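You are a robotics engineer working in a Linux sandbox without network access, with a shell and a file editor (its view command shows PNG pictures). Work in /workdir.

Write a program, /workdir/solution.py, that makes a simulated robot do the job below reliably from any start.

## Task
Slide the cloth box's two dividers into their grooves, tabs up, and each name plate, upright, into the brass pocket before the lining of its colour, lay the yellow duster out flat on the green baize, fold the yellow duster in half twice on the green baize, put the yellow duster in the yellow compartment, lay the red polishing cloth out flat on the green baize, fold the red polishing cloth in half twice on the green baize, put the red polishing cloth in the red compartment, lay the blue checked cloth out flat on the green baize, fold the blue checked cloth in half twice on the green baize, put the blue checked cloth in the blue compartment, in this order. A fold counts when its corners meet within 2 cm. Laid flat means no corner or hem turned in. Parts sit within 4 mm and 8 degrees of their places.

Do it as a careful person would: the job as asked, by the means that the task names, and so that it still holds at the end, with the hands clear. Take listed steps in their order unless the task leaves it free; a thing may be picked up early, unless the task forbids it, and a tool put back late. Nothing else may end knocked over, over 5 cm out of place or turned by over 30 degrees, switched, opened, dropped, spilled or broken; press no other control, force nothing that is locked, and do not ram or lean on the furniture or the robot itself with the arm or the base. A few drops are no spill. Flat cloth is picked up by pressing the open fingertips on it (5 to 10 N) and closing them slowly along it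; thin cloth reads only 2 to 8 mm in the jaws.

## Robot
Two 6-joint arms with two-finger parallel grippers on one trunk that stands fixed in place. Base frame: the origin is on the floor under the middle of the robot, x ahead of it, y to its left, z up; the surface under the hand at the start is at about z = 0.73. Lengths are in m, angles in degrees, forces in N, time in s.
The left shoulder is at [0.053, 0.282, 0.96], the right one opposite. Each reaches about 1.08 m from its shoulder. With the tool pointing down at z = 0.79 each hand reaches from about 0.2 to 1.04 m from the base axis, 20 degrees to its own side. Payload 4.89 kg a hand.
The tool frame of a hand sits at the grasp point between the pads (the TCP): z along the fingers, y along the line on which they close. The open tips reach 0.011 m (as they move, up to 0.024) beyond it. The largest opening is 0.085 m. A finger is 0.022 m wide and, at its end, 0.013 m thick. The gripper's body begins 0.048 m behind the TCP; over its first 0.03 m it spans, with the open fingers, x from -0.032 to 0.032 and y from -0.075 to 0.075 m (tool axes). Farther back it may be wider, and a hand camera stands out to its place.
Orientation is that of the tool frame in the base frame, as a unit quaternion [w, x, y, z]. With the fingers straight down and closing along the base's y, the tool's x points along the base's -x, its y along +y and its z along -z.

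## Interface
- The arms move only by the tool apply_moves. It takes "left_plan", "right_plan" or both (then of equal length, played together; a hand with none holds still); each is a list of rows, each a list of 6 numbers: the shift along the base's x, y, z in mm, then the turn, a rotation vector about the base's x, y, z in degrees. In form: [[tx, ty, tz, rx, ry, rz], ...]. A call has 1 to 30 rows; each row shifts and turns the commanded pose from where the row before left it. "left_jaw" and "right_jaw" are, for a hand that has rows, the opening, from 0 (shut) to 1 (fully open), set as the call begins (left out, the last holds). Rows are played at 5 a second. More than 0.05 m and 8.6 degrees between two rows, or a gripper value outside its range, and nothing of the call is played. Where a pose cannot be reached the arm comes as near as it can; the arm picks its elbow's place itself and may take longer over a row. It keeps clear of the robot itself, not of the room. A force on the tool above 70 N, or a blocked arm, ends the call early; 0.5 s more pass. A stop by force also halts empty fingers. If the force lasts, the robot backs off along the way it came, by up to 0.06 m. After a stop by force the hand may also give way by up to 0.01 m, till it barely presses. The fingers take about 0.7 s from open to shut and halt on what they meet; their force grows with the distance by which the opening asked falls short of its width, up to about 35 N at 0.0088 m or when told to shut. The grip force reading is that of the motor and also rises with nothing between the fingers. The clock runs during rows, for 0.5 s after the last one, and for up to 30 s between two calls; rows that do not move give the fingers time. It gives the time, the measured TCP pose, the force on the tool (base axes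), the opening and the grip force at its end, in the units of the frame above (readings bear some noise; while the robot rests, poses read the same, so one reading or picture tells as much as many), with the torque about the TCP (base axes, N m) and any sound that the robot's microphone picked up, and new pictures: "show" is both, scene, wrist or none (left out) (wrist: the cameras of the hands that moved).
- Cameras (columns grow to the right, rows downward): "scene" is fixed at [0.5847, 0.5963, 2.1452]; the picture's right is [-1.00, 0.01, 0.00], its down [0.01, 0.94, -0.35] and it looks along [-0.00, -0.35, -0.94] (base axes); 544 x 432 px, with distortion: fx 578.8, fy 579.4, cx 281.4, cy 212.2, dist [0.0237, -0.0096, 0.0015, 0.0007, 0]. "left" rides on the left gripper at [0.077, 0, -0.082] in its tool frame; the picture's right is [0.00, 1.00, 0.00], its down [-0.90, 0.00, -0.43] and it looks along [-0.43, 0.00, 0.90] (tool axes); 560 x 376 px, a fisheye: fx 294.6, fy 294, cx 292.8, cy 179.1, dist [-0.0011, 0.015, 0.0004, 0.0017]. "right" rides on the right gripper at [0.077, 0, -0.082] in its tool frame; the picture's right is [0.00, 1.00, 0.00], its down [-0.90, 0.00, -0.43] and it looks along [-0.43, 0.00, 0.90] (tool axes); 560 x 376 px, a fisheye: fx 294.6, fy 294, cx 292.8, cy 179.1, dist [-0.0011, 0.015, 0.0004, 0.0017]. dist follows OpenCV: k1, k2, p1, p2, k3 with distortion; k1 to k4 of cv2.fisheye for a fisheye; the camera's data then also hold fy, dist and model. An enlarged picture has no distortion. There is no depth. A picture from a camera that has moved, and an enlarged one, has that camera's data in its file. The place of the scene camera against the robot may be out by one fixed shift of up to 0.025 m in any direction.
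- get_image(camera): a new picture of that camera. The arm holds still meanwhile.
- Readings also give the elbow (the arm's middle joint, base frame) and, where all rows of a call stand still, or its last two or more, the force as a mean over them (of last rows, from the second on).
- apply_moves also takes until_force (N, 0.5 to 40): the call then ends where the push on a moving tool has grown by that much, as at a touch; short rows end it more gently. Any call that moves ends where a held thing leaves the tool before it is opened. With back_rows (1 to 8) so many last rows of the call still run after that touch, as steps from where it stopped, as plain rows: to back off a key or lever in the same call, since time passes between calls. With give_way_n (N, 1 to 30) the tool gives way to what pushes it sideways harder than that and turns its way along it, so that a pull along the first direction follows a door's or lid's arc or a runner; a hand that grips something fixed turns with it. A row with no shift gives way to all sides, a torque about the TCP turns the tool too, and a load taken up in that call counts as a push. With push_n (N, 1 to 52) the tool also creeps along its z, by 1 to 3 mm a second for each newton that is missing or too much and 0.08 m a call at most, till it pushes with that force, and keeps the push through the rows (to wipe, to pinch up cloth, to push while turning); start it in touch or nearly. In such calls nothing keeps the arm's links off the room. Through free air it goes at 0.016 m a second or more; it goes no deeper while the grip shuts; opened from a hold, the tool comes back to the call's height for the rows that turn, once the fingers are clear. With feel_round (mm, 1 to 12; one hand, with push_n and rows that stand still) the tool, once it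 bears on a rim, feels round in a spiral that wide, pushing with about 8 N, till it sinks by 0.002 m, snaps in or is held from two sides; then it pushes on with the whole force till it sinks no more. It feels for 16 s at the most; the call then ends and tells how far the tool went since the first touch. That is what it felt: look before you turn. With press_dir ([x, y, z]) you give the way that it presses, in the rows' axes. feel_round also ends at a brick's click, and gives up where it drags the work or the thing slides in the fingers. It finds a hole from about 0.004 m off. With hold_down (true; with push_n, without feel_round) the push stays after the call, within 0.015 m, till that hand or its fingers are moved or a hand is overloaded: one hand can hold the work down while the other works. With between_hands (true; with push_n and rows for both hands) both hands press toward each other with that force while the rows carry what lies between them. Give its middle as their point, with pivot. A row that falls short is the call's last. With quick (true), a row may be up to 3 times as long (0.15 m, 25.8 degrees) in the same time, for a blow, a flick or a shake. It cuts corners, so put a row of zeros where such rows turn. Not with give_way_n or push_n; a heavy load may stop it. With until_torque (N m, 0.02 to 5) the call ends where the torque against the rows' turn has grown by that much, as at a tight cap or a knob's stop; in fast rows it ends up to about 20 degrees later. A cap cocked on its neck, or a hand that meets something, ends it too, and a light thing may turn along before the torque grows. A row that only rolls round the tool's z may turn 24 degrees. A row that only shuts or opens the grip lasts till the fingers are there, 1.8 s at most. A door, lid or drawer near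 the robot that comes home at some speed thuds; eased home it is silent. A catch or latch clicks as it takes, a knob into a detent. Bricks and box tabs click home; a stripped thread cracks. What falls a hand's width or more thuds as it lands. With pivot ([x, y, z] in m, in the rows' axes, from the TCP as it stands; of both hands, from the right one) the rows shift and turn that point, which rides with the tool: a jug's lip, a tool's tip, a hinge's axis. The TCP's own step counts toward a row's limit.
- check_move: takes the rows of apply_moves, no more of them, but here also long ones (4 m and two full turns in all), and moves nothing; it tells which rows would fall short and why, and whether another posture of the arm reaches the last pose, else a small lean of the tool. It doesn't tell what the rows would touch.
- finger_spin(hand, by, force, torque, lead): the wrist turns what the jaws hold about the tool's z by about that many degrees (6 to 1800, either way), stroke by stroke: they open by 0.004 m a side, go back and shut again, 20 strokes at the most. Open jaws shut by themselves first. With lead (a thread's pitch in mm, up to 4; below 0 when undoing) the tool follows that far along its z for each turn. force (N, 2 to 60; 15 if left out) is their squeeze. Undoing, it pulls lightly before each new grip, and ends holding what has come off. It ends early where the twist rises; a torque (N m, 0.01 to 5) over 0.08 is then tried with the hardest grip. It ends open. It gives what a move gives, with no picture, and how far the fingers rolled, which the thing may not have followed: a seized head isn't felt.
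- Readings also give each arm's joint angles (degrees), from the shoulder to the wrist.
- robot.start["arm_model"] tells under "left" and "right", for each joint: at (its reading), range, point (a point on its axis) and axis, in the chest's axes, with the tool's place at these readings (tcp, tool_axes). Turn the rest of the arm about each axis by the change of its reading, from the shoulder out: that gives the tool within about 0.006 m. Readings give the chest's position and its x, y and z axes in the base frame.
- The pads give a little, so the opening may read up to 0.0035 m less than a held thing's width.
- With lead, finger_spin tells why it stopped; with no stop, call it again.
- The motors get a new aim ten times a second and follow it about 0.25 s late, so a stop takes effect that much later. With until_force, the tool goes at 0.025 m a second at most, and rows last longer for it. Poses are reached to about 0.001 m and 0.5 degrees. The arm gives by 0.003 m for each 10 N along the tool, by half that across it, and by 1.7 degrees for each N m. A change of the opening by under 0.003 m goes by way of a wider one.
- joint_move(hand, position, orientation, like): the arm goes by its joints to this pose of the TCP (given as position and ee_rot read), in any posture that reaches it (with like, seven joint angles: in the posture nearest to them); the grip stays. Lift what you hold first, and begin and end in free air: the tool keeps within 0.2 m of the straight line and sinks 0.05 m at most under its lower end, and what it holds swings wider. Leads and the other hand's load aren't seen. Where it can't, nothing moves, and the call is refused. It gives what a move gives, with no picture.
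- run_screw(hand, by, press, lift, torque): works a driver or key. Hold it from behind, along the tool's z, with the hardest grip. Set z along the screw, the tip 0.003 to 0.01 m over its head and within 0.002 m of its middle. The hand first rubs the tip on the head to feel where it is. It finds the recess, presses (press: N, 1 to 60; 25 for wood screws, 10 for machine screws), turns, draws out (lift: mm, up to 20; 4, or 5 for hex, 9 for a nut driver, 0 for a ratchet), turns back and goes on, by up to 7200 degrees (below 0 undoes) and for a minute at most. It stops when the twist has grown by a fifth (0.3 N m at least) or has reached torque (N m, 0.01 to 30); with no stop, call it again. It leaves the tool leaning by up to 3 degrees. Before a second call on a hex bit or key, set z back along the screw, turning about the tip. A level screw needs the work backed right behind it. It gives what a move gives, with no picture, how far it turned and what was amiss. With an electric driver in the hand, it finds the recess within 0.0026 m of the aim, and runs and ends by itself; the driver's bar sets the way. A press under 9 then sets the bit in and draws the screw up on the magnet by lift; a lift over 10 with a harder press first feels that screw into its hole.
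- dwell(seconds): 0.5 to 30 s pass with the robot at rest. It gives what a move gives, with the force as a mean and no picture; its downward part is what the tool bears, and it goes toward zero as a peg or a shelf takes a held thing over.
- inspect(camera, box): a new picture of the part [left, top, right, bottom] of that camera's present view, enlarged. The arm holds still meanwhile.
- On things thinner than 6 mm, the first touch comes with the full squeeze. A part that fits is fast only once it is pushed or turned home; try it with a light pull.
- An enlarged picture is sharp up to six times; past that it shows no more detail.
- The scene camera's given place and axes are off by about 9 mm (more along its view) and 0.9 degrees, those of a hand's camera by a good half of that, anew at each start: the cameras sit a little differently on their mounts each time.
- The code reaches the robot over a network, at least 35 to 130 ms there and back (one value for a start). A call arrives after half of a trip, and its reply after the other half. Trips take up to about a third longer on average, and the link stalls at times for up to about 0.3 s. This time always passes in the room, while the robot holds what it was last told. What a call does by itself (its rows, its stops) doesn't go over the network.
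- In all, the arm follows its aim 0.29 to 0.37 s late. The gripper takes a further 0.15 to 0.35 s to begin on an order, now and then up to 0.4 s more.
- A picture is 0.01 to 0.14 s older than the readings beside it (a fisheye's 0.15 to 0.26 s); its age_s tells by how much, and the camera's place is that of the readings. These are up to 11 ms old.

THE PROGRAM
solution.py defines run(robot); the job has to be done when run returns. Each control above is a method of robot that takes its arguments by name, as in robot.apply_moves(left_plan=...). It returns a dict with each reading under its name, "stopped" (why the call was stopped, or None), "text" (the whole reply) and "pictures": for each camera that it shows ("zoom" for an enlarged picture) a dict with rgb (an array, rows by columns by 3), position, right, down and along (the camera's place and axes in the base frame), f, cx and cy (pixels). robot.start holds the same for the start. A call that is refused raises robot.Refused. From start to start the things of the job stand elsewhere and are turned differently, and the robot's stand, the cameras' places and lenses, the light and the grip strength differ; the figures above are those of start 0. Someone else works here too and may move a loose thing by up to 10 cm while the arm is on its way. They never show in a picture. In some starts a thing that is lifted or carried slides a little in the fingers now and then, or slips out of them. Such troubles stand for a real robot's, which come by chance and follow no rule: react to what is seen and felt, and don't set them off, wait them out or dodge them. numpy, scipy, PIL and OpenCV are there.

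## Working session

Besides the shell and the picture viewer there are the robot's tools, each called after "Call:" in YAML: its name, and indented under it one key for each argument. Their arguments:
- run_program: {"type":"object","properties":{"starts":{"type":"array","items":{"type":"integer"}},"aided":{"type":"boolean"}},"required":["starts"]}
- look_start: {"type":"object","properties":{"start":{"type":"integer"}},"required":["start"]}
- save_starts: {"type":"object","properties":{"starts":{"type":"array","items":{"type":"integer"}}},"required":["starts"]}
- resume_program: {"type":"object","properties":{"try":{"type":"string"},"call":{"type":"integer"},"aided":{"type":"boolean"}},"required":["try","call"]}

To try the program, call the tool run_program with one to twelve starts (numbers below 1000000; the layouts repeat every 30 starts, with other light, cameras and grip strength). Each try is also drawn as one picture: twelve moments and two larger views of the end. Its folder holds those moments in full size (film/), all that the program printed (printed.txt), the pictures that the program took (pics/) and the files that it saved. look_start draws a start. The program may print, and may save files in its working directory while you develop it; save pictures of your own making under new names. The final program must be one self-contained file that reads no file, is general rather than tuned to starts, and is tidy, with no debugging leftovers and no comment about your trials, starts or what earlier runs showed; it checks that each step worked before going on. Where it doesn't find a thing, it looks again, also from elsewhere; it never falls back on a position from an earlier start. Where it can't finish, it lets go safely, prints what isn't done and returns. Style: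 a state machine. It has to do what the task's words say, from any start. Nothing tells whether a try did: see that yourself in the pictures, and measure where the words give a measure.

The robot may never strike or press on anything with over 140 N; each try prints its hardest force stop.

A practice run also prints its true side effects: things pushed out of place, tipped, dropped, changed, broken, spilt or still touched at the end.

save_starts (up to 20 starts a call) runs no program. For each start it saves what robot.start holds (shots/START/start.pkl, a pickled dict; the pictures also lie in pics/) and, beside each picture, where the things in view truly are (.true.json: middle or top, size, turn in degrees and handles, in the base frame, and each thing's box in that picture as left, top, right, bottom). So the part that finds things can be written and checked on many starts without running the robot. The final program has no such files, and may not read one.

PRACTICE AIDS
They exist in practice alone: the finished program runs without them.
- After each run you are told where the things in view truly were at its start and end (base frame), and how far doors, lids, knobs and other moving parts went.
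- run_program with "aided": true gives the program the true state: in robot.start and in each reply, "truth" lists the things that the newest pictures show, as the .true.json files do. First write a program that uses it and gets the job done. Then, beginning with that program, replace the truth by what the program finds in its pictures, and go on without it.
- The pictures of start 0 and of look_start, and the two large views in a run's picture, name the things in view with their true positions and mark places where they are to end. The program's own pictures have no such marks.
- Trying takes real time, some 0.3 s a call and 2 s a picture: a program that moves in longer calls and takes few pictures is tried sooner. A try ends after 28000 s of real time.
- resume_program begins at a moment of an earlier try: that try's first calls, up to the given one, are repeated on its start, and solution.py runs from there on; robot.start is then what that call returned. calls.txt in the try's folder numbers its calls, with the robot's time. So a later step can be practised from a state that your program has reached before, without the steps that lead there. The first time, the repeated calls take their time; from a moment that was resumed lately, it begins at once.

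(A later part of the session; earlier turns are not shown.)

Call:
run_program:
  starts: [2,4,7,16,19,21,28,27,11,17,3,26]
  aided: true

```text
start 2: the program ran to its end; ended at 661 s after 468 calls; force stops 0; side effects: none; picture: runs/029_start2/film.png
truly, at the start (base frame, m): cloth box middle [0.83, -0.139, 0.755], turned -88.0 degrees; divider middle [0.765, -0.483, 0.768], turned -87.0 degrees; divider middle [0.767, -0.527, 0.768], turned -87.0 degrees; red name plate middle [0.522, -0.473, 0.766], turned -104.0 degrees; yellow name plate middle [0.568, -0.485, 0.766], turned -104.0 degrees; blue name plate middle [0.475, -0.462, 0.766], turned -104.0 degrees; yellow duster middle [0.49, 0.344, 0.746]; green baize top [0.568, -0.06, 0.73], turned -90.0 degrees; yellow compartment top [0.837, -0.139, 0.736], turned -88.0 degrees; red polishing cloth middle [0.8, 0.322, 0.746]; red compartment top [0.83, 0.037, 0.736], turned -88.0 degrees; blue checked cloth middle [0.563, -0.331, 0.746]; blue compartment top [0.845, -0.315, 0.736], turned -88.0 degrees; plate block middle [0.522, -0.473, 0.74], turned -104.0 degrees; slotted block middle [0.766, -0.505, 0.74], turned -87.0 degrees
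truly, at the end (base frame, m): cloth box middle [0.831, -0.139, 0.755], turned -88.0 degrees; divider middle [0.765, -0.483, 0.768], turned -87.0 degrees; divider middle [0.767, -0.527, 0.768], turned -87.0 degrees; red name plate middle [0.522, -0.473, 0.766], turned -104.0 degrees; yellow name plate middle [0.568, -0.485, 0.766], turned -104.0 degrees; blue name plate middle [0.475, -0.462, 0.766], turned -104.0 degrees; yellow duster middle [0.837, -0.16, 0.744]; green baize top [0.568, -0.06, 0.73], turned -90.0 degrees; yellow compartment top [0.838, -0.139, 0.736], turned -88.0 degrees; red polishing cloth middle [0.643, -0.066, 0.739]; red compartment top [0.831, 0.037, 0.736], turned -88.0 degrees; blue checked cloth middle [0.843, -0.317, 0.745]; blue compartment top [0.845, -0.315, 0.736], turned -88.0 degrees; slotted block middle [0.766, -0.505, 0.74], turned -87.0 degrees; plate block middle [0.522, -0.473, 0.74], turned -104.0 degrees
truly, parts that move: door lever turns from 0 (shut) to 40 (open) degrees: -0 at the start, -0 to -0 on the way, -0 at the end
SPREAD: the cloth was not caught by both hands

start 4: the program ran to its end; ended at 667 s after 456 calls; force stops 1, the hardest at 70 N; side effects: none; picture: runs/029_start4/film.png
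truly, at the start (base frame, m): cloth box middle [0.788, 0.026, 0.755], turned -91.0 degrees; divider middle [0.673, -0.308, 0.768], turned -101.0 degrees; divider middle [0.664, -0.351, 0.768], turned -101.0 degrees; red name plate middle [0.452, -0.309, 0.766], turned -79.0 degrees; yellow name plate middle [0.499, -0.3, 0.766], turned -79.0 degrees; blue name plate middle [0.405, -0.318, 0.766], turned -79.0 degrees; yellow duster middle [0.457, 0.5, 0.747]; green baize top [0.517, 0.09, 0.73], turned -90.0 degrees; yellow compartment top [0.794, 0.026, 0.736], turned -91.0 degrees; red polishing cloth middle [0.738, 0.412, 0.746]; red compartment top [0.796, 0.202, 0.736], turned -91.0 degrees; blue checked cloth middle [0.511, -0.19, 0.748]; blue compartment top [0.792, -0.15, 0.736], turned -91.0 degrees; slotted block middle [0.668, -0.33, 0.74], turned -101.0 degrees; plate block middle [0.452, -0.309, 0.74], turned -79.0 degrees
truly, at the end (base frame, m): cloth box middle [0.788, 0.026, 0.755], turned -91.0 degrees; divider middle [0.673, -0.308, 0.768], turned -101.0 degrees; divider middle [0.664, -0.351, 0.768], turned -101.0 degrees; red name plate middle [0.452, -0.309, 0.766], turned -79.0 degrees; yellow name plate middle [0.499, -0.3, 0.766], turned -79.0 degrees; blue name plate middle [0.405, -0.318, 0.766], turned -79.0 degrees; yellow duster middle [0.806, 0.017, 0.745]; green baize top [0.517, 0.09, 0.73], turned -90.0 degrees; yellow compartment top [0.794, 0.026, 0.736], turned -91.0 degrees; red polishing cloth middle [0.504, 0.102, 0.732]; red compartment top [0.796, 0.202, 0.736], turned -91.0 degrees; blue checked cloth middle [0.802, -0.144, 0.743]; blue compartment top [0.792, -0.15, 0.736], turned -91.0 degrees; plate block middle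 [0.452, -0.309, 0.74], turned -79.0 degrees; slotted block middle [0.668, -0.33, 0.74], turned -101.0 degrees
truly, parts that move: door lever turns from 0 (shut) to 40 (open) degrees: -0 at the start, -0 to -0 on the way, -0 at the end

start 7: the program ran to its end; ended at 1007 s after 470 calls; force stops 0; side effects: none; picture: runs/029_start7/film.png
truly, at the start (base frame, m): cloth box middle [0.906, -0.059, 0.755], turned 91.0 degrees; divider middle [0.808, -0.385, 0.768], turned -91.0 degrees; divider middle [0.808, -0.429, 0.768], turned -91.0 degrees; red name plate middle [0.608, -0.37, 0.766], turned -94.0 degrees; yellow name plate middle [0.656, -0.374, 0.766], turned -94.0 degrees; blue name plate middle [0.56, -0.367, 0.766], turned -94.0 degrees; yellow duster middle [0.623, 0.388, 0.745]; green baize top [0.667, 0.04, 0.73], turned -90.0 degrees; yellow compartment top [0.899, -0.059, 0.736], turned 91.0 degrees; red polishing cloth middle [0.91, 0.385, 0.747]; red compartment top [0.904, -0.235, 0.736], turned 91.0 degrees; blue checked cloth middle [0.654, -0.219, 0.747]; blue compartment top [0.895, 0.117, 0.736], turned 91.0 degrees; plate block middle [0.608, -0.37, 0.74], turned -94.0 degrees; slotted block middle [0.808, -0.407, 0.74], turned -91.0 degrees
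truly, at the end (base frame, m): cloth box middle [0.906, -0.059, 0.755], turned 91.0 degrees; divider middle [0.808, -0.381, 0.768], turned -91.0 degrees; divider middle [0.817, -0.396, 0.779], turned -91.0 degrees; red name plate middle [1.007, -0.233, 0.769], turned -89.0 degrees; yellow name plate middle [1.003, -0.057, 0.769], turned -89.0 degrees; blue name plate middle [0.997, 0.119, 0.769], turned -88.0 degrees; yellow duster middle [0.623, 0.388, 0.745]; green baize top [0.667, 0.04, 0.73], turned -90.0 degrees; yellow compartment top [0.899, -0.059, 0.736], turned 91.0 degrees; red polishing cloth middle [0.91, 0.385, 0.747]; red compartment top [0.904, -0.235, 0.736], turned 91.0 degrees; blue checked cloth middle [0.654, -0.219, 0.747]; blue compartment top [0.895, 0.117, 0.736], turned 91.0 degrees; slotted block middle [0.808, -0.407, 0.74], turned -91.0 degrees; plate block middle [0.609, -0.37, 0.74], turned -94.0 degrees
truly, parts that move: door lever turns from 0 (shut) to 40 (open) degrees: -0 at the start, -0 to -0 on the way, -0 at the end
INSERT: the right hand did not get where it was sent
PRESS: the yellow name plate is not home in its seat
SEARCH: the right hand cannot get a view of that place
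INSERT: the red name plate did not go in
GAUGE: the red name plate was not made out in the hand
GAUGE: the red name plate was not made out in the hand
GAUGE: the red name plate was not made out in the hand
PRESS: the red name plate is not home in its seat
PRESS: the red name plate is not home in its seat
PRESS: the red name plate is not home in its seat
INSERT: the blue name plate did not go in
INSERT: the right hand did not get where it was sent
TAKE: the first divider was not caught

start 16: the program ran to its end; ended at 670 s after 465 calls; force stops 0; side effects: none; picture: runs/029_start16/film.png
truly, at the start (base frame, m): cloth box middle [0.851, -0.037, 0.755], turned 90.0 degrees; divider middle [0.782, -0.424, 0.768], turned -92.0 degrees; divider middle [0.78, -0.468, 0.768], turned -92.0 degrees; red name plate middle [0.545, -0.385, 0.766], turned -95.0 degrees; yellow name plate middle [0.593, -0.388, 0.766], turned -95.0 degrees; blue name plate middle [0.498, -0.381, 0.766], turned -95.0 degrees; yellow duster middle [0.578, 0.392, 0.748]; green baize top [0.618, -0.01, 0.73], turned -90.0 degrees; yellow compartment top [0.845, -0.037, 0.736], turned 90.0 degrees; red polishing cloth middle [0.847, 0.361, 0.748]; red compartment top [0.844, -0.213, 0.736], turned 90.0 degrees; blue checked cloth middle [0.604, -0.269, 0.747]; blue compartment top [0.845, 0.139, 0.736], turned 90.0 degrees; slotted block middle [0.781, -0.446, 0.74], turned -92.0 degrees; plate block middle [0.545, -0.385, 0.74], turned -95.0 degrees
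truly, at the end (base frame, m): cloth box middle [0.868, -0.038, 0.755], turned 88.0 degrees; divider middle [0.782, -0.424, 0.768], turned -92.0 degrees; divider middle [0.78, -0.468, 0.768], turned -92.0 degrees; red name plate middle [0.545, -0.385, 0.766], turned -95.0 degrees; yellow name plate middle [0.593, -0.388, 0.766], turned -95.0 degrees; blue name plate middle [0.498, -0.381, 0.766], turned -95.0 degrees; yellow duster middle [0.872, -0.044, 0.747]; green baize top [0.618, -0.01, 0.73], turned -90.0 degrees; yellow compartment top [0.861, -0.038, 0.736], turned 88.0 degrees; red polishing cloth middle [0.677, -0.008, 0.734]; red compartment top [0.856, -0.214, 0.736], turned 88.0 degrees; blue checked cloth middle [0.601, -0.268, 0.745]; blue compartment top [0.866, 0.138, 0.736], turned 88.0 degrees; plate block middle [0.545, -0.385, 0.74], turned -95.0 degrees
truly, parts that move: door lever turns from 0 (shut) to 40 (open) degrees: -0 at the start, -0 to -0 on the way, -0 at the end
FOLD_TWICE: the cloth's edge was not caught

start 19: the program ran to its end; ended at 741 s after 388 calls; force stops 0; side effects: none; picture: runs/029_start19/film.png
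truly, at the start (base frame, m): cloth box middle [0.93, -0.136, 0.755], turned -89.0 degrees; divider middle [0.881, -0.455, 0.768], turned -97.0 degrees; divider middle [0.875, -0.498, 0.768], turned -97.0 degrees; red name plate middle [0.632, -0.492, 0.766], turned -68.0 degrees; yellow name plate middle [0.677, -0.474, 0.766], turned -68.0 degrees; blue name plate middle [0.588, -0.51, 0.766], turned -68.0 degrees; yellow duster middle [0.639, 0.279, 0.748]; green baize top [0.668, -0.06, 0.73], turned -90.0 degrees; yellow compartment top [0.937, -0.136, 0.736], turned -89.0 degrees; red polishing cloth middle [0.909, 0.285, 0.746]; red compartment top [0.934, 0.04, 0.736], turned -89.0 degrees; blue checked cloth middle [0.696, -0.344, 0.745]; blue compartment top [0.941, -0.312, 0.736], turned -89.0 degrees; plate block middle [0.632, -0.492, 0.74], turned -68.0 degrees; slotted block middle [0.878, -0.476, 0.74], turned -97.0 degrees
truly, at the end (base frame, m): cloth box middle [0.93, -0.137, 0.755], turned -89.0 degrees; divider middle [0.939, -0.224, 0.769], turned -89.0 degrees; divider middle [0.935, -0.049, 0.769], turned -89.0 degrees; red name plate middle [0.831, 0.038, 0.769], turned -89.0 degrees; yellow name plate middle [0.835, -0.139, 0.769], turned -88.0 degrees; blue name plate middle [0.838, -0.314, 0.769], turned -89.0 degrees; yellow duster middle [0.639, 0.279, 0.748]; green baize top [0.668, -0.06, 0.73], turned -90.0 degrees; yellow compartment top [0.937, -0.137, 0.736], turned -89.0 degrees; red polishing cloth middle [0.909, 0.285, 0.746]; red compartment top [0.933, 0.039, 0.736], turned -89.0 degrees; blue checked cloth middle [0.696, -0.344, 0.745]; blue compartment top [0.941, -0.313, 0.736], turned -89.0 degrees; plate block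 middle [0.63, -0.492, 0.74], turned -68.0 degrees; slotted block middle [0.878, -0.477, 0.74], turned -97.0 degrees
truly, parts that move: door lever turns from 0 (shut) to 40 (open) degrees: -0 at the start, -0 to -0 on the way, -0 at the end
INSERT: the right hand did not get where it was sent
PRESS: the red name plate is not home in its seat
PRESS: the red name plate is not home in its seat
PRESS: the red name plate is not home in its seat
PRESS: the red name plate is not home in its seat
PRESS: the red name plate is not home in its seat
PRESS: the red name plate is not home in its seat
PRESS: the red name plate is not home in its seat
INSERT: the first divider did not go in
INSERT: the second divider did not go in

start 21: the program ran to its end; ended at 515 s after 297 calls; force stops 0; side effects: none; picture: runs/029_start21/film.png
truly, at the start (base frame, m): cloth box middle [0.882, -0.029, 0.755], turned -92.0 degrees; divider middle [0.812, -0.336, 0.768], turned -91.0 degrees; divider middle [0.812, -0.38, 0.768], turned -91.0 degrees; red name plate middle [0.567, -0.383, 0.766], turned -63.0 degrees; yellow name plate middle [0.609, -0.361, 0.766], turned -63.0 degrees; blue name plate middle [0.524, -0.405, 0.766], turned -63.0 degrees; yellow duster middle [0.589, 0.404, 0.744]; green baize top [0.618, 0.04, 0.73], turned -90.0 degrees; yellow compartment top [0.888, -0.029, 0.736], turned -92.0 degrees; red polishing cloth middle [0.862, 0.422, 0.745]; red compartment top [0.893, 0.147, 0.736], turned -92.0 degrees; blue checked cloth middle [0.59, -0.245, 0.749]; blue compartment top [0.884, -0.205, 0.736], turned -92.0 degrees; plate block middle [0.567, -0.383, 0.74], turned -63.0 degrees
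truly, at the end (base frame, m): cloth box middle [0.88, -0.03, 0.755], turned -91.0 degrees; divider middle [0.885, -0.119, 0.769], turned -91.0 degrees; divider middle [0.889, 0.058, 0.769], turned -91.0 degrees; red name plate middle [0.79, 0.147, 0.769], turned 89.0 degrees; yellow name plate middle [0.785, -0.029, 0.769], turned -92.0 degrees; blue name plate middle [0.781, -0.205, 0.769], turned -91.0 degrees; yellow duster middle [0.589, 0.404, 0.744]; green baize top [0.618, 0.04, 0.73], turned -90.0 degrees; yellow compartment top [0.887, -0.03, 0.736], turned -91.0 degrees; red polishing cloth middle [0.862, 0.422, 0.745]; red compartment top [0.891, 0.146, 0.736], turned -91.0 degrees; blue checked cloth middle [0.587, -0.246, 0.744]; blue compartment top [0.883, -0.206, 0.736], turned -91.0 degrees; plate block middle [0.566, -0.384, 0.74], turned -63.0 degrees; slotted block middle [0.812, -0.358, 0.74], turned -91.0 degrees
INSERT: the right hand did not get where it was sent
INSERT: the second divider did not go in
INSERT: the yellow name plate did not go in
INSERT: the left hand did not get where it was sent
INSERT: the red name plate did not go in
PRESS: the red name plate is not home in its seat

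start 28: the program ran to its end; ended at 652 s after 432 calls; force stops 0; side effects: none; picture: runs/029_start28/film.png
truly, at the start (base frame, m): cloth box middle [0.76, -0.083, 0.755], turned -84.0 degrees; divider middle [0.736, -0.43, 0.768], turned -91.0 degrees; divider middle [0.735, -0.474, 0.768], turned -91.0 degrees; red name plate middle [0.54, -0.439, 0.766], turned -96.0 degrees; yellow name plate middle [0.588, -0.444, 0.766], turned -96.0 degrees; blue name plate middle [0.492, -0.434, 0.766], turned -96.0 degrees; yellow duster middle [0.484, 0.405, 0.745]; green baize top [0.517, -0.01, 0.73], turned -90.0 degrees; yellow compartment top [0.767, -0.082, 0.736], turned -84.0 degrees; red polishing cloth middle [0.74, 0.354, 0.746]; red compartment top [0.748, 0.093, 0.736], turned -84.0 degrees; blue checked cloth middle [0.504, -0.269, 0.747]; blue compartment top [0.787, -0.257, 0.736], turned -84.0 degrees; plate block middle [0.54, -0.439, 0.74], turned -96.0 degrees; slotted block middle [0.736, -0.452, 0.74], turned -91.0 degrees
truly, at the end (base frame, m): cloth box middle [0.763, -0.082, 0.755], turned -84.0 degrees; divider middle [0.736, -0.43, 0.768], turned -91.0 degrees; divider middle [0.735, -0.474, 0.768], turned -91.0 degrees; red name plate middle [0.54, -0.439, 0.766], turned -96.0 degrees; blue name plate middle [0.492, -0.434, 0.766], turned -96.0 degrees; yellow duster middle [0.484, 0.405, 0.745]; green baize top [0.517, -0.01, 0.73], turned -90.0 degrees; yellow compartment top [0.77, -0.081, 0.736], turned -84.0 degrees; red polishing cloth middle [0.752, 0.101, 0.745]; red compartment top [0.752, 0.094, 0.736], turned -84.0 degrees; blue checked cloth middle [0.612, -0.035, 0.746]; blue compartment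 top [0.788, -0.256, 0.736], turned -84.0 degrees; plate block middle [0.54, -0.439, 0.74], turned -96.0 degrees; slotted block middle [0.736, -0.452, 0.74], turned -91.0 degrees
truly, parts that move: door lever turns from 0 (shut) to 40 (open) degrees: -0 at the start, -0 to -0 on the way, -0 at the end

start 27: the program ran to its end; ended at 662 s after 460 calls; force stops 0; side effects: none; picture: runs/029_start27/film.png
truly, at the start (base frame, m): cloth box middle [0.883, -0.072, 0.755], turned -88.0 degrees; divider middle [0.838, -0.425, 0.768], turned -83.0 degrees; divider middle [0.843, -0.469, 0.768], turned -83.0 degrees; red name plate middle [0.636, -0.42, 0.766], turned -55.0 degrees; yellow name plate middle [0.675, -0.393, 0.766], turned -55.0 degrees; blue name plate middle [0.597, -0.448, 0.766], turned -55.0 degrees; yellow duster middle [0.552, 0.397, 0.745]; green baize top [0.618, -0.01, 0.73], turned -90.0 degrees; yellow compartment top [0.89, -0.072, 0.736], turned -88.0 degrees; red polishing cloth middle [0.836, 0.317, 0.747]; red compartment top [0.882, 0.104, 0.736], turned -88.0 degrees; blue checked cloth middle [0.634, -0.297, 0.748]; blue compartment top [0.897, -0.248, 0.736], turned -88.0 degrees; plate block middle [0.636, -0.42, 0.74], turned -55.0 degrees; slotted block middle [0.84, -0.447, 0.74], turned -83.0 degrees
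truly, at the end (base frame, m): cloth box middle [0.883, -0.072, 0.755], turned -88.0 degrees; divider middle [0.838, -0.425, 0.768], turned -83.0 degrees; divider middle [0.843, -0.469, 0.768], turned -83.0 degrees; red name plate middle [0.636, -0.42, 0.766], turned -55.0 degrees; yellow name plate middle [0.675, -0.393, 0.766], turned -55.0 degrees; blue name plate middle [0.597, -0.448, 0.766], turned -55.0 degrees; yellow duster middle [0.901, -0.064, 0.744]; green baize top [0.618, -0.01, 0.73], turned -90.0 degrees; yellow compartment top [0.89, -0.072, 0.736], turned -88.0 degrees; red polishing cloth middle [0.616, -0.015, 0.733]; red compartment top [0.882, 0.104, 0.736], turned -88.0 degrees; blue checked cloth middle [0.634, -0.297, 0.748]; blue compartment top [0.897, -0.248, 0.736], turned -88.0 degrees; plate block middle [0.636, -0.42, 0.74], turned -55.0 degrees; slotted block middle [0.84, -0.447, 0.74], turned -83.0 degrees
truly, parts that move: door lever turns from 0 (shut) to 40 (open) degrees: -0 at the start, -0 to -0 on the way, -0 at the end

start 11: the program ran to its end; ended at 706 s after 498 calls; force stops 0; side effects: none; picture: runs/029_start11/film.png
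truly, at the start (base frame, m): cloth box middle [0.727, -0.144, 0.755], turned -89.0 degrees; divider middle [0.623, -0.469, 0.768], turned -87.0 degrees; divider middle [0.626, -0.513, 0.768], turned -87.0 degrees; red name plate middle [0.403, -0.461, 0.766], turned -73.0 degrees; yellow name plate middle [0.449, -0.447, 0.766], turned -73.0 degrees; blue name plate middle [0.357, -0.474, 0.766], turned -73.0 degrees; yellow duster middle [0.433, 0.346, 0.744]; green baize top [0.467, -0.06, 0.73], turned -90.0 degrees; yellow compartment top [0.734, -0.144, 0.736], turned -89.0 degrees; red polishing cloth middle [0.692, 0.239, 0.745]; red compartment top [0.73, 0.032, 0.736], turned -89.0 degrees; blue checked cloth middle [0.454, -0.337, 0.747]; blue compartment top [0.737, -0.32, 0.736], turned -89.0 degrees; slotted block middle [0.625, -0.491, 0.74], turned -87.0 degrees; plate block middle [0.403, -0.461, 0.74], turned -73.0 degrees
truly, at the end (base frame, m): cloth box middle [0.727, -0.144, 0.755], turned -89.0 degrees; divider middle [0.623, -0.469, 0.768], turned -87.0 degrees; divider middle [0.626, -0.513, 0.768], turned -87.0 degrees; red name plate middle [0.403, -0.461, 0.766], turned -73.0 degrees; yellow name plate middle [0.449, -0.447, 0.766], turned -73.0 degrees; blue name plate middle [0.357, -0.474, 0.766], turned -73.0 degrees; yellow duster middle [0.723, -0.165, 0.741]; green baize top [0.467, -0.06, 0.73], turned -90.0 degrees; yellow compartment top [0.734, -0.144, 0.736], turned -89.0 degrees; red polishing cloth middle [0.692, 0.239, 0.745]; red compartment top [0.73, 0.032, 0.736], turned -89.0 degrees; blue checked cloth middle [0.738, -0.308, 0.742]; blue compartment top [0.737, -0.32, 0.736], turned -89.0 degrees; plate block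 middle [0.403, -0.461, 0.74], turned -73.0 degrees; slotted block middle [0.625, -0.491, 0.74], turned -87.0 degrees
truly, parts that move: door lever turns from 0 (shut) to 40 (open) degrees: -0 at the start, -0 to -0 on the way, -0 at the end
SPREAD: the left hand did not get where it was sent
FOLD_ONCE: the cloth was not caught by both hands

start 17: the program ran to its end; ended at 679 s after 473 calls; force stops 1, the hardest at 70 N; side effects: none; picture: runs/029_start17/film.png
truly, at the start (base frame, m): cloth box middle [0.893, -0.195, 0.755], turned -90.0 degrees; divider middle [0.764, -0.514, 0.768], turned -90.0 degrees; divider middle [0.764, -0.558, 0.768], turned -90.0 degrees; red name plate middle [0.567, -0.511, 0.766], turned -97.0 degrees; yellow name plate middle [0.615, -0.516, 0.766], turned -97.0 degrees; blue name plate middle [0.52, -0.505, 0.766], turned -97.0 degrees; yellow duster middle [0.563, 0.276, 0.746]; green baize top [0.618, -0.11, 0.73], turned -90.0 degrees; yellow compartment top [0.899, -0.195, 0.736], turned -90.0 degrees; red polishing cloth middle [0.852, 0.211, 0.747]; red compartment top [0.899, -0.019, 0.736], turned -90.0 degrees; blue checked cloth middle [0.612, -0.402, 0.745]; blue compartment top [0.899, -0.371, 0.736], turned -90.0 degrees; plate block middle [0.567, -0.511, 0.74], turned -97.0 degrees; slotted block middle [0.764, -0.536, 0.74], turned -90.0 degrees
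truly, at the end (base frame, m): cloth box middle [0.893, -0.195, 0.755], turned -90.0 degrees; divider middle [0.764, -0.514, 0.768], turned -90.0 degrees; divider middle [0.764, -0.558, 0.768], turned -90.0 degrees; red name plate middle [0.567, -0.511, 0.766], turned -97.0 degrees; yellow name plate middle [0.615, -0.516, 0.766], turned -97.0 degrees; blue name plate middle [0.52, -0.505, 0.766], turned -97.0 degrees; yellow duster middle [0.563, 0.276, 0.746]; green baize top [0.618, -0.11, 0.73], turned -90.0 degrees; yellow compartment top [0.899, -0.195, 0.736], turned -90.0 degrees; red polishing cloth middle [0.904, -0.017, 0.744]; red compartment top [0.899, -0.019, 0.736], turned -90.0 degrees; blue checked cloth middle [0.621, -0.113, 0.733]; blue compartment top [0.899, -0.371, 0.736], turned -90.0 degrees; slotted block middle [0.764, -0.536, 0.74], turned -90.0 degrees; plate block middle [0.567, -0.511, 0.74], turned -97.0 degrees
truly, parts that move: door lever turns from 0 (shut) to 40 (open) degrees: -0 at the start, -0 to -0 on the way, -0 at the end

start 3: the program ran to its end; ended at 466 s after 269 calls; force stops 0; side effects: none; picture: runs/029_start3/film.png
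truly, at the start (base frame, m): cloth box middle [0.737, 0.276, 0.755], turned -90.0 degrees; divider middle [0.615, -0.05, 0.768], turned -96.0 degrees; divider middle [0.611, -0.094, 0.768], turned -96.0 degrees; red name plate middle [0.41, -0.113, 0.766], turned -92.0 degrees; yellow name plate middle [0.458, -0.114, 0.766], turned -92.0 degrees; blue name plate middle [0.362, -0.111, 0.766], turned -92.0 degrees; yellow duster middle [0.438, 0.699, 0.744]; green baize top [0.467, 0.34, 0.73], turned -90.0 degrees; yellow compartment top [0.744, 0.276, 0.736], turned -90.0 degrees; red polishing cloth middle [0.695, 0.666, 0.749]; red compartment top [0.745, 0.452, 0.736], turned -90.0 degrees; blue checked cloth middle [0.478, 0.039, 0.749]; blue compartment top [0.744, 0.1, 0.736], turned -90.0 degrees; slotted block middle [0.613, -0.072, 0.74], turned -96.0 degrees; plate block middle [0.41, -0.113, 0.74], turned -92.0 degrees
truly, at the end (base frame, m): cloth box middle [0.736, 0.275, 0.755], turned -90.0 degrees; divider middle [0.742, 0.187, 0.769], turned -90.0 degrees; divider middle [0.742, 0.362, 0.769], turned -90.0 degrees; red name plate middle [0.642, 0.451, 0.769], turned -90.0 degrees; yellow name plate middle [0.64, 0.275, 0.769], turned -90.0 degrees; blue name plate middle [0.64, 0.098, 0.769], turned -90.0 degrees; yellow duster middle [0.438, 0.699, 0.744]; green baize top [0.467, 0.34, 0.73], turned -90.0 degrees; yellow compartment top [0.743, 0.275, 0.736], turned -90.0 degrees; red polishing cloth middle [0.695, 0.666, 0.749]; red compartment top [0.743, 0.451, 0.736], turned -90.0 degrees; blue checked cloth middle [0.478, 0.039, 0.749]; blue compartment top [0.742, 0.099, 0.736], turned -90.0 degrees
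INSERT: the left hand did not get where it was sent
GAUGE: the left hand did not get where it was sent
INSERT: the left hand did not get where it was sent
INSERT: the red name plate did not go in

start 26: the program ran to its end; ended at 673 s after 455 calls; force stops 0; side effects: none; picture: runs/029_start26/film.png
truly, at the start (base frame, m): cloth box middle [0.828, -0.334, 0.755], turned -93.0 degrees; divider middle [0.751, -0.679, 0.768], turned -93.0 degrees; divider middle [0.748, -0.723, 0.768], turned -93.0 degrees; red name plate middle [0.523, -0.661, 0.766], turned -62.0 degrees; yellow name plate middle [0.566, -0.639, 0.766], turned -62.0 degrees; blue name plate middle [0.481, -0.683, 0.766], turned -62.0 degrees; yellow duster middle [0.501, 0.082, 0.745]; green baize top [0.568, -0.26, 0.73], turned -90.0 degrees; yellow compartment top [0.835, -0.334, 0.736], turned -93.0 degrees; red polishing cloth middle [0.797, 0.087, 0.744]; red compartment top [0.844, -0.159, 0.736], turned -93.0 degrees; blue checked cloth middle [0.578, -0.532, 0.748]; blue compartment top [0.826, -0.51, 0.736], turned -93.0 degrees; plate block middle [0.523, -0.661, 0.74], turned -62.0 degrees; slotted block middle [0.75, -0.701, 0.74], turned -93.0 degrees
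truly, at the end (base frame, m): cloth box middle [0.829, -0.334, 0.755], turned -93.0 degrees; divider middle [0.751, -0.679, 0.768], turned -93.0 degrees; divider middle [0.748, -0.723, 0.768], turned -93.0 degrees; red name plate middle [0.523, -0.661, 0.766], turned -62.0 degrees; yellow name plate middle [0.566, -0.639, 0.766], turned -62.0 degrees; blue name plate middle [0.481, -0.683, 0.766], turned -62.0 degrees; yellow duster middle [0.565, -0.263, 0.733]; green baize top [0.568, -0.26, 0.73], turned -90.0 degrees; yellow compartment top [0.835, -0.335, 0.736], turned -93.0 degrees; red polishing cloth middle [0.849, -0.2, 0.743]; red compartment top [0.844, -0.159, 0.736], turned -93.0 degrees; blue checked cloth middle [0.829, -0.514, 0.744]; blue compartment top [0.827, -0.51, 0.736], turned -93.0 degrees; plate block middle [0.523, -0.661, 0.74], turned -62.0 degrees; slotted block middle [0.75, -0.701, 0.74], turned -93.0 degrees
truly, parts that move: door lever turns from 0 (shut) to 40 (open) degrees: -0 at the start, -0 to -0 on the way, -0 at the end
```

```bash
cd /workdir && python3 dev/sumr.py 029 7 19 21 3; python3 dev/sumc.py 029 | grep -v -E "^(3|7|19|21) " 
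```

```text
3 (t466 r676) 
   first div@14 T I DROP S (c40 ti89 s1.53 [-3,0,2]) U l6T G SLIP S (c62 ti16 s1.43 [-4,0,4]) U l44F H G I P OK@195 
   seconddiv@195 T I DROP S (c125 ti88 s1.44 [-3,0,3]) U l6T G I P OK@310 
   yellowpla@310 T I P OK@351 
   red napla@351 T I DROP G I P OK@424 
   blue npla@424 T I P OK@463
7 (t1007 r1527) 
   yellowpla@13 T G I DROP S w14/21/48/-8 (c48 ti89 s0.95 [1,-1,2]) P !c52:PRESS X is not home in its seat! S !c66:SEARCH right hand cannot get a view of that ! S w10/-10/43/23 (c83 ti82 s0.70 [4,0,-1]) P OK@189 
   red napla@189 T G I DROP G !c118:GAUGE X was not made out in hand! G !c124:GAUGE X was not made out in hand! G !c130:GAUGE X was not made out in hand! L S w91/13/46/19 (c151 ti0 s1.44 [1,0,1]) U l70F H L S w88/12/45/21 (c176 ti0 s1.47 [1,0,1]) U l64F H L S w87/11/46/21 (c201 ti0 s1.55 [0,2,1]) U r70T G I P !c232:PRESS X is not home in its seat! S w21/13/34/24 (c249 ti87 s0.72 [2,-1,0]) P !c253:PRESS X is not home in its seat! S w24/23/36/11 (c270 ti87 s0.75 [2,0,0]) P !c274:PRESS X is not home in its seat! S w36/22/19/11 (c291 ti87 s0.76 [2,0,0]) P OK@676 
   blue npla@676 T G I DROP G I P OK@755 
   first div@755 T I DROP S (c373 ti83 s0.25 [-12,-74,63]) (c381 ti44 s0.27 [4,-5,7]) (c389 ti55 s0.15 [-38,-65,44]) T !c399:TAKE X was not caught! S (c415 ti42 s0.15 [-21,-15,-3]) (c423 ti70 s0.21 [-105,-130,55]) (c431 ti34 s0.19 [-8,-6,8])
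19 (t741 r1145) 
   yellowpla@14 T I P OK@52 
   red napla@52 T I DROP S w90/13/45/14 (c67 ti0 s1.39 [-1,0,1]) U l70T G I P !c93:PRESS X is not home in its seat! S w86/19/45/19 (c110 ti84 s1.00 [0,1,3]) P !c114:PRESS X is not home in its seat! S w86/19/45/19 (c131 ti84 s1.08 [0,0,3]) P !c135:PRESS X is not home in its seat! S w46/21/89/12 (c152 ti88 s0.97 [1,1,0]) P !c156:PRESS X is not home in its seat! S w45/19/89/16 (c173 ti85 s1.08 [0,0,2]) P !c177:PRESS X is not home in its seat! S w45/19/87/19 (c194 ti85 s1.02 [0,0,3]) P !c198:PRESS X is not home in its seat! S w46/18/87/18 (c215 ti85 s1.04 [0,1,2]) P !c219:PRESS X is not home in its seat! SKIP 
   blue npla@501 T I P OK@538 
   first div@538 T I DROP S (c287 ti87 s1.23 [-3,0,-2]) U r6T G I P OK@657 
   seconddiv@657 T I DROP S (c351 ti86 s1.05 [-1,1,-1]) P OK@739
21 (t515 r794) 
   first div@14 T I DROP S (c47 ti89 s1.05 [-4,0,0]) P OK@92 
   seconddiv@92 T I DROP S (c88 ti88 s1.14 [-1,0,-1]) U l6T G I P OK@203 
   yellowpla@203 T I DROP G I P OK@269 
   red napla@269 T I DROP S w90/12/46/17 (c186 ti0 s1.66 [-1,1,1]) U r70T G I !c207:INSERT X did not go in! G I P !c228:PRESS X is not home in its seat! S w45/18/91/13 (c245 ti84 s0.74 [0,-1,2]) P OK@472 
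   blue npla@472 T I P OK@512
2 (t661 r1705) 
   BLUE@13 F he he FLAT@97 g1=4 w3.4 g2=16 g2=8 w3.8 STOWED@211 g3=3 
   YELLOW@211 F sp le he he FLAT@350 g1=12 g1=4 w8.2 w10.1 w3.6 g2=13 g2=5 w8.1 w3.3 STOWED@515 g3=19 STOWED@524 g3=3 
   RED@524 F sp sp le !c395:SPREAD cloth was not caught by both hands! sp sp
   []@463
4 (t667 r1656) 
   BLUE@14 F sp he E[0.0032 FLAT@125 g1=4 w3.5 g2=13 g2=6 w10.7 w3.8 STOWED@262 g3=2 
   YELLOW@262 F sp he he he E[0.0035 FLAT@433 g1=11 g1=5 w4.1 g2=26 g2=9 w4.0 STOWED@559 g3=2 
   RED@559 F le he E[0.0031
11 (t705 r1734) 
   BLUE@14 F le he he FLAT@137 g1=9 w7.5 w2.7 g2=23 g2=11 w7.9 w3.7 STOWED@286 g3=14 STOWED@295 g3=8 
   YELLOW@295 F sp le si E[0.0078 E[0.0084 E[0.0064 he !c280:SPREAD left hand did not get where it was ! E[0.0059 FLAT@482 !c307:FOLD_ONCE cloth was not caught by both han! he FLAT@534 g1=19 g1=6 w3.2 g2=18 g2=9 w8.8 w5.3 STOWED@681 g3=16 STOWED@693 g3=24 STOWED@705 g3=4
16 (t669 r1595) 
   YELLOW@14 F sp he he he E[0.0049 E[0.0036 FLAT@217 g1=14 g1=8 w5.1 g2=15 g2=11 w3.7 STOWED@346 g3=7 
   RED@346 F le he E[0.0011 FLAT@455 g1=4 w10.5 w10.4 w11.3 !c333:FOLD_TWICE cloth's edge was not caught! he le he FLAT@627 g1=11 g1=6
17 (t679 r1810) 
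   RED@14 F le FLAT@70 g1=10 g1=9 w4.0 g2=13 g2=13 w3.1 STOWED@194 g3=7 
   BLUE@194 F sp he he E[0.0052 E[0.0027 FLAT@360 g1=8 w2.6 g2=17 g2=19 g2=19 g2=20 le le sp sp sp he he he
   []@739
   []@512
26 (t672 r1631) 
   RED@14 F le he E[0.0015 FLAT@122 g1=6 w4.1 g2=16 g2=6 w3.1 STOWED@241 g3=18 STOWED@250 g3=32 STOWED@260 g3=3 BADSTOW 
   BLUE@260 F sp he he FLAT@386 g1=10 g1=7 w6.3 g2=11 g2=12 w2.2 STOWED@518 g3=28 BADSTOW 
   YELLOW@518 F sp le he si
27 (t662 r1580) 
   YELLOW@14 F he he E[0.0036 FLAT@135 g1=7 w4.8 g2=6 w7.3 w4.0 STOWED@261 g3=4 
   RED@261 F le he E[0.0029 FLAT@369 g1=35 he he FLAT@465 g1=8 w7.1 w3.8 g2=22 g2=19 g2=17 g2=17 le le he
28 (t652 r1776) 
   RED@14 F le he he FLAT@136 g1=10 g1=9 w2.1 g2=69 le sp le si he he FLAT@366 g1=8 w2.7 g2=13 g2=14 w3.2 STOWED@474 g3=9 
   BLUE@474 F le sp sp sp sp sp
```

```bash
cd /workdir; ls; wc -l src/*.py; ls runs | tail -14
```

```text
build.py
dev
exp
mo.py
mont.py
pics
runs
sh.sh
shots
solution.py
src
start0
tab.py
v
   415 src/a_geometry.py
   302 src/b_robot.py
   239 src/c_table.py
   457 src/d_things.py
   332 src/dd_stray.py
   159 src/e_outline.py
   284 src/f_pair.py
   232 src/g_cloth.py
   177 src/h_fold.py
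   246 src/z_job.py
  2843 total
028_start4
028_start7
029_start11
029_start16
029_start17
029_start19
029_start2
029_start21
029_start26
029_start27
029_start28
029_start3
029_start4
029_start7
```

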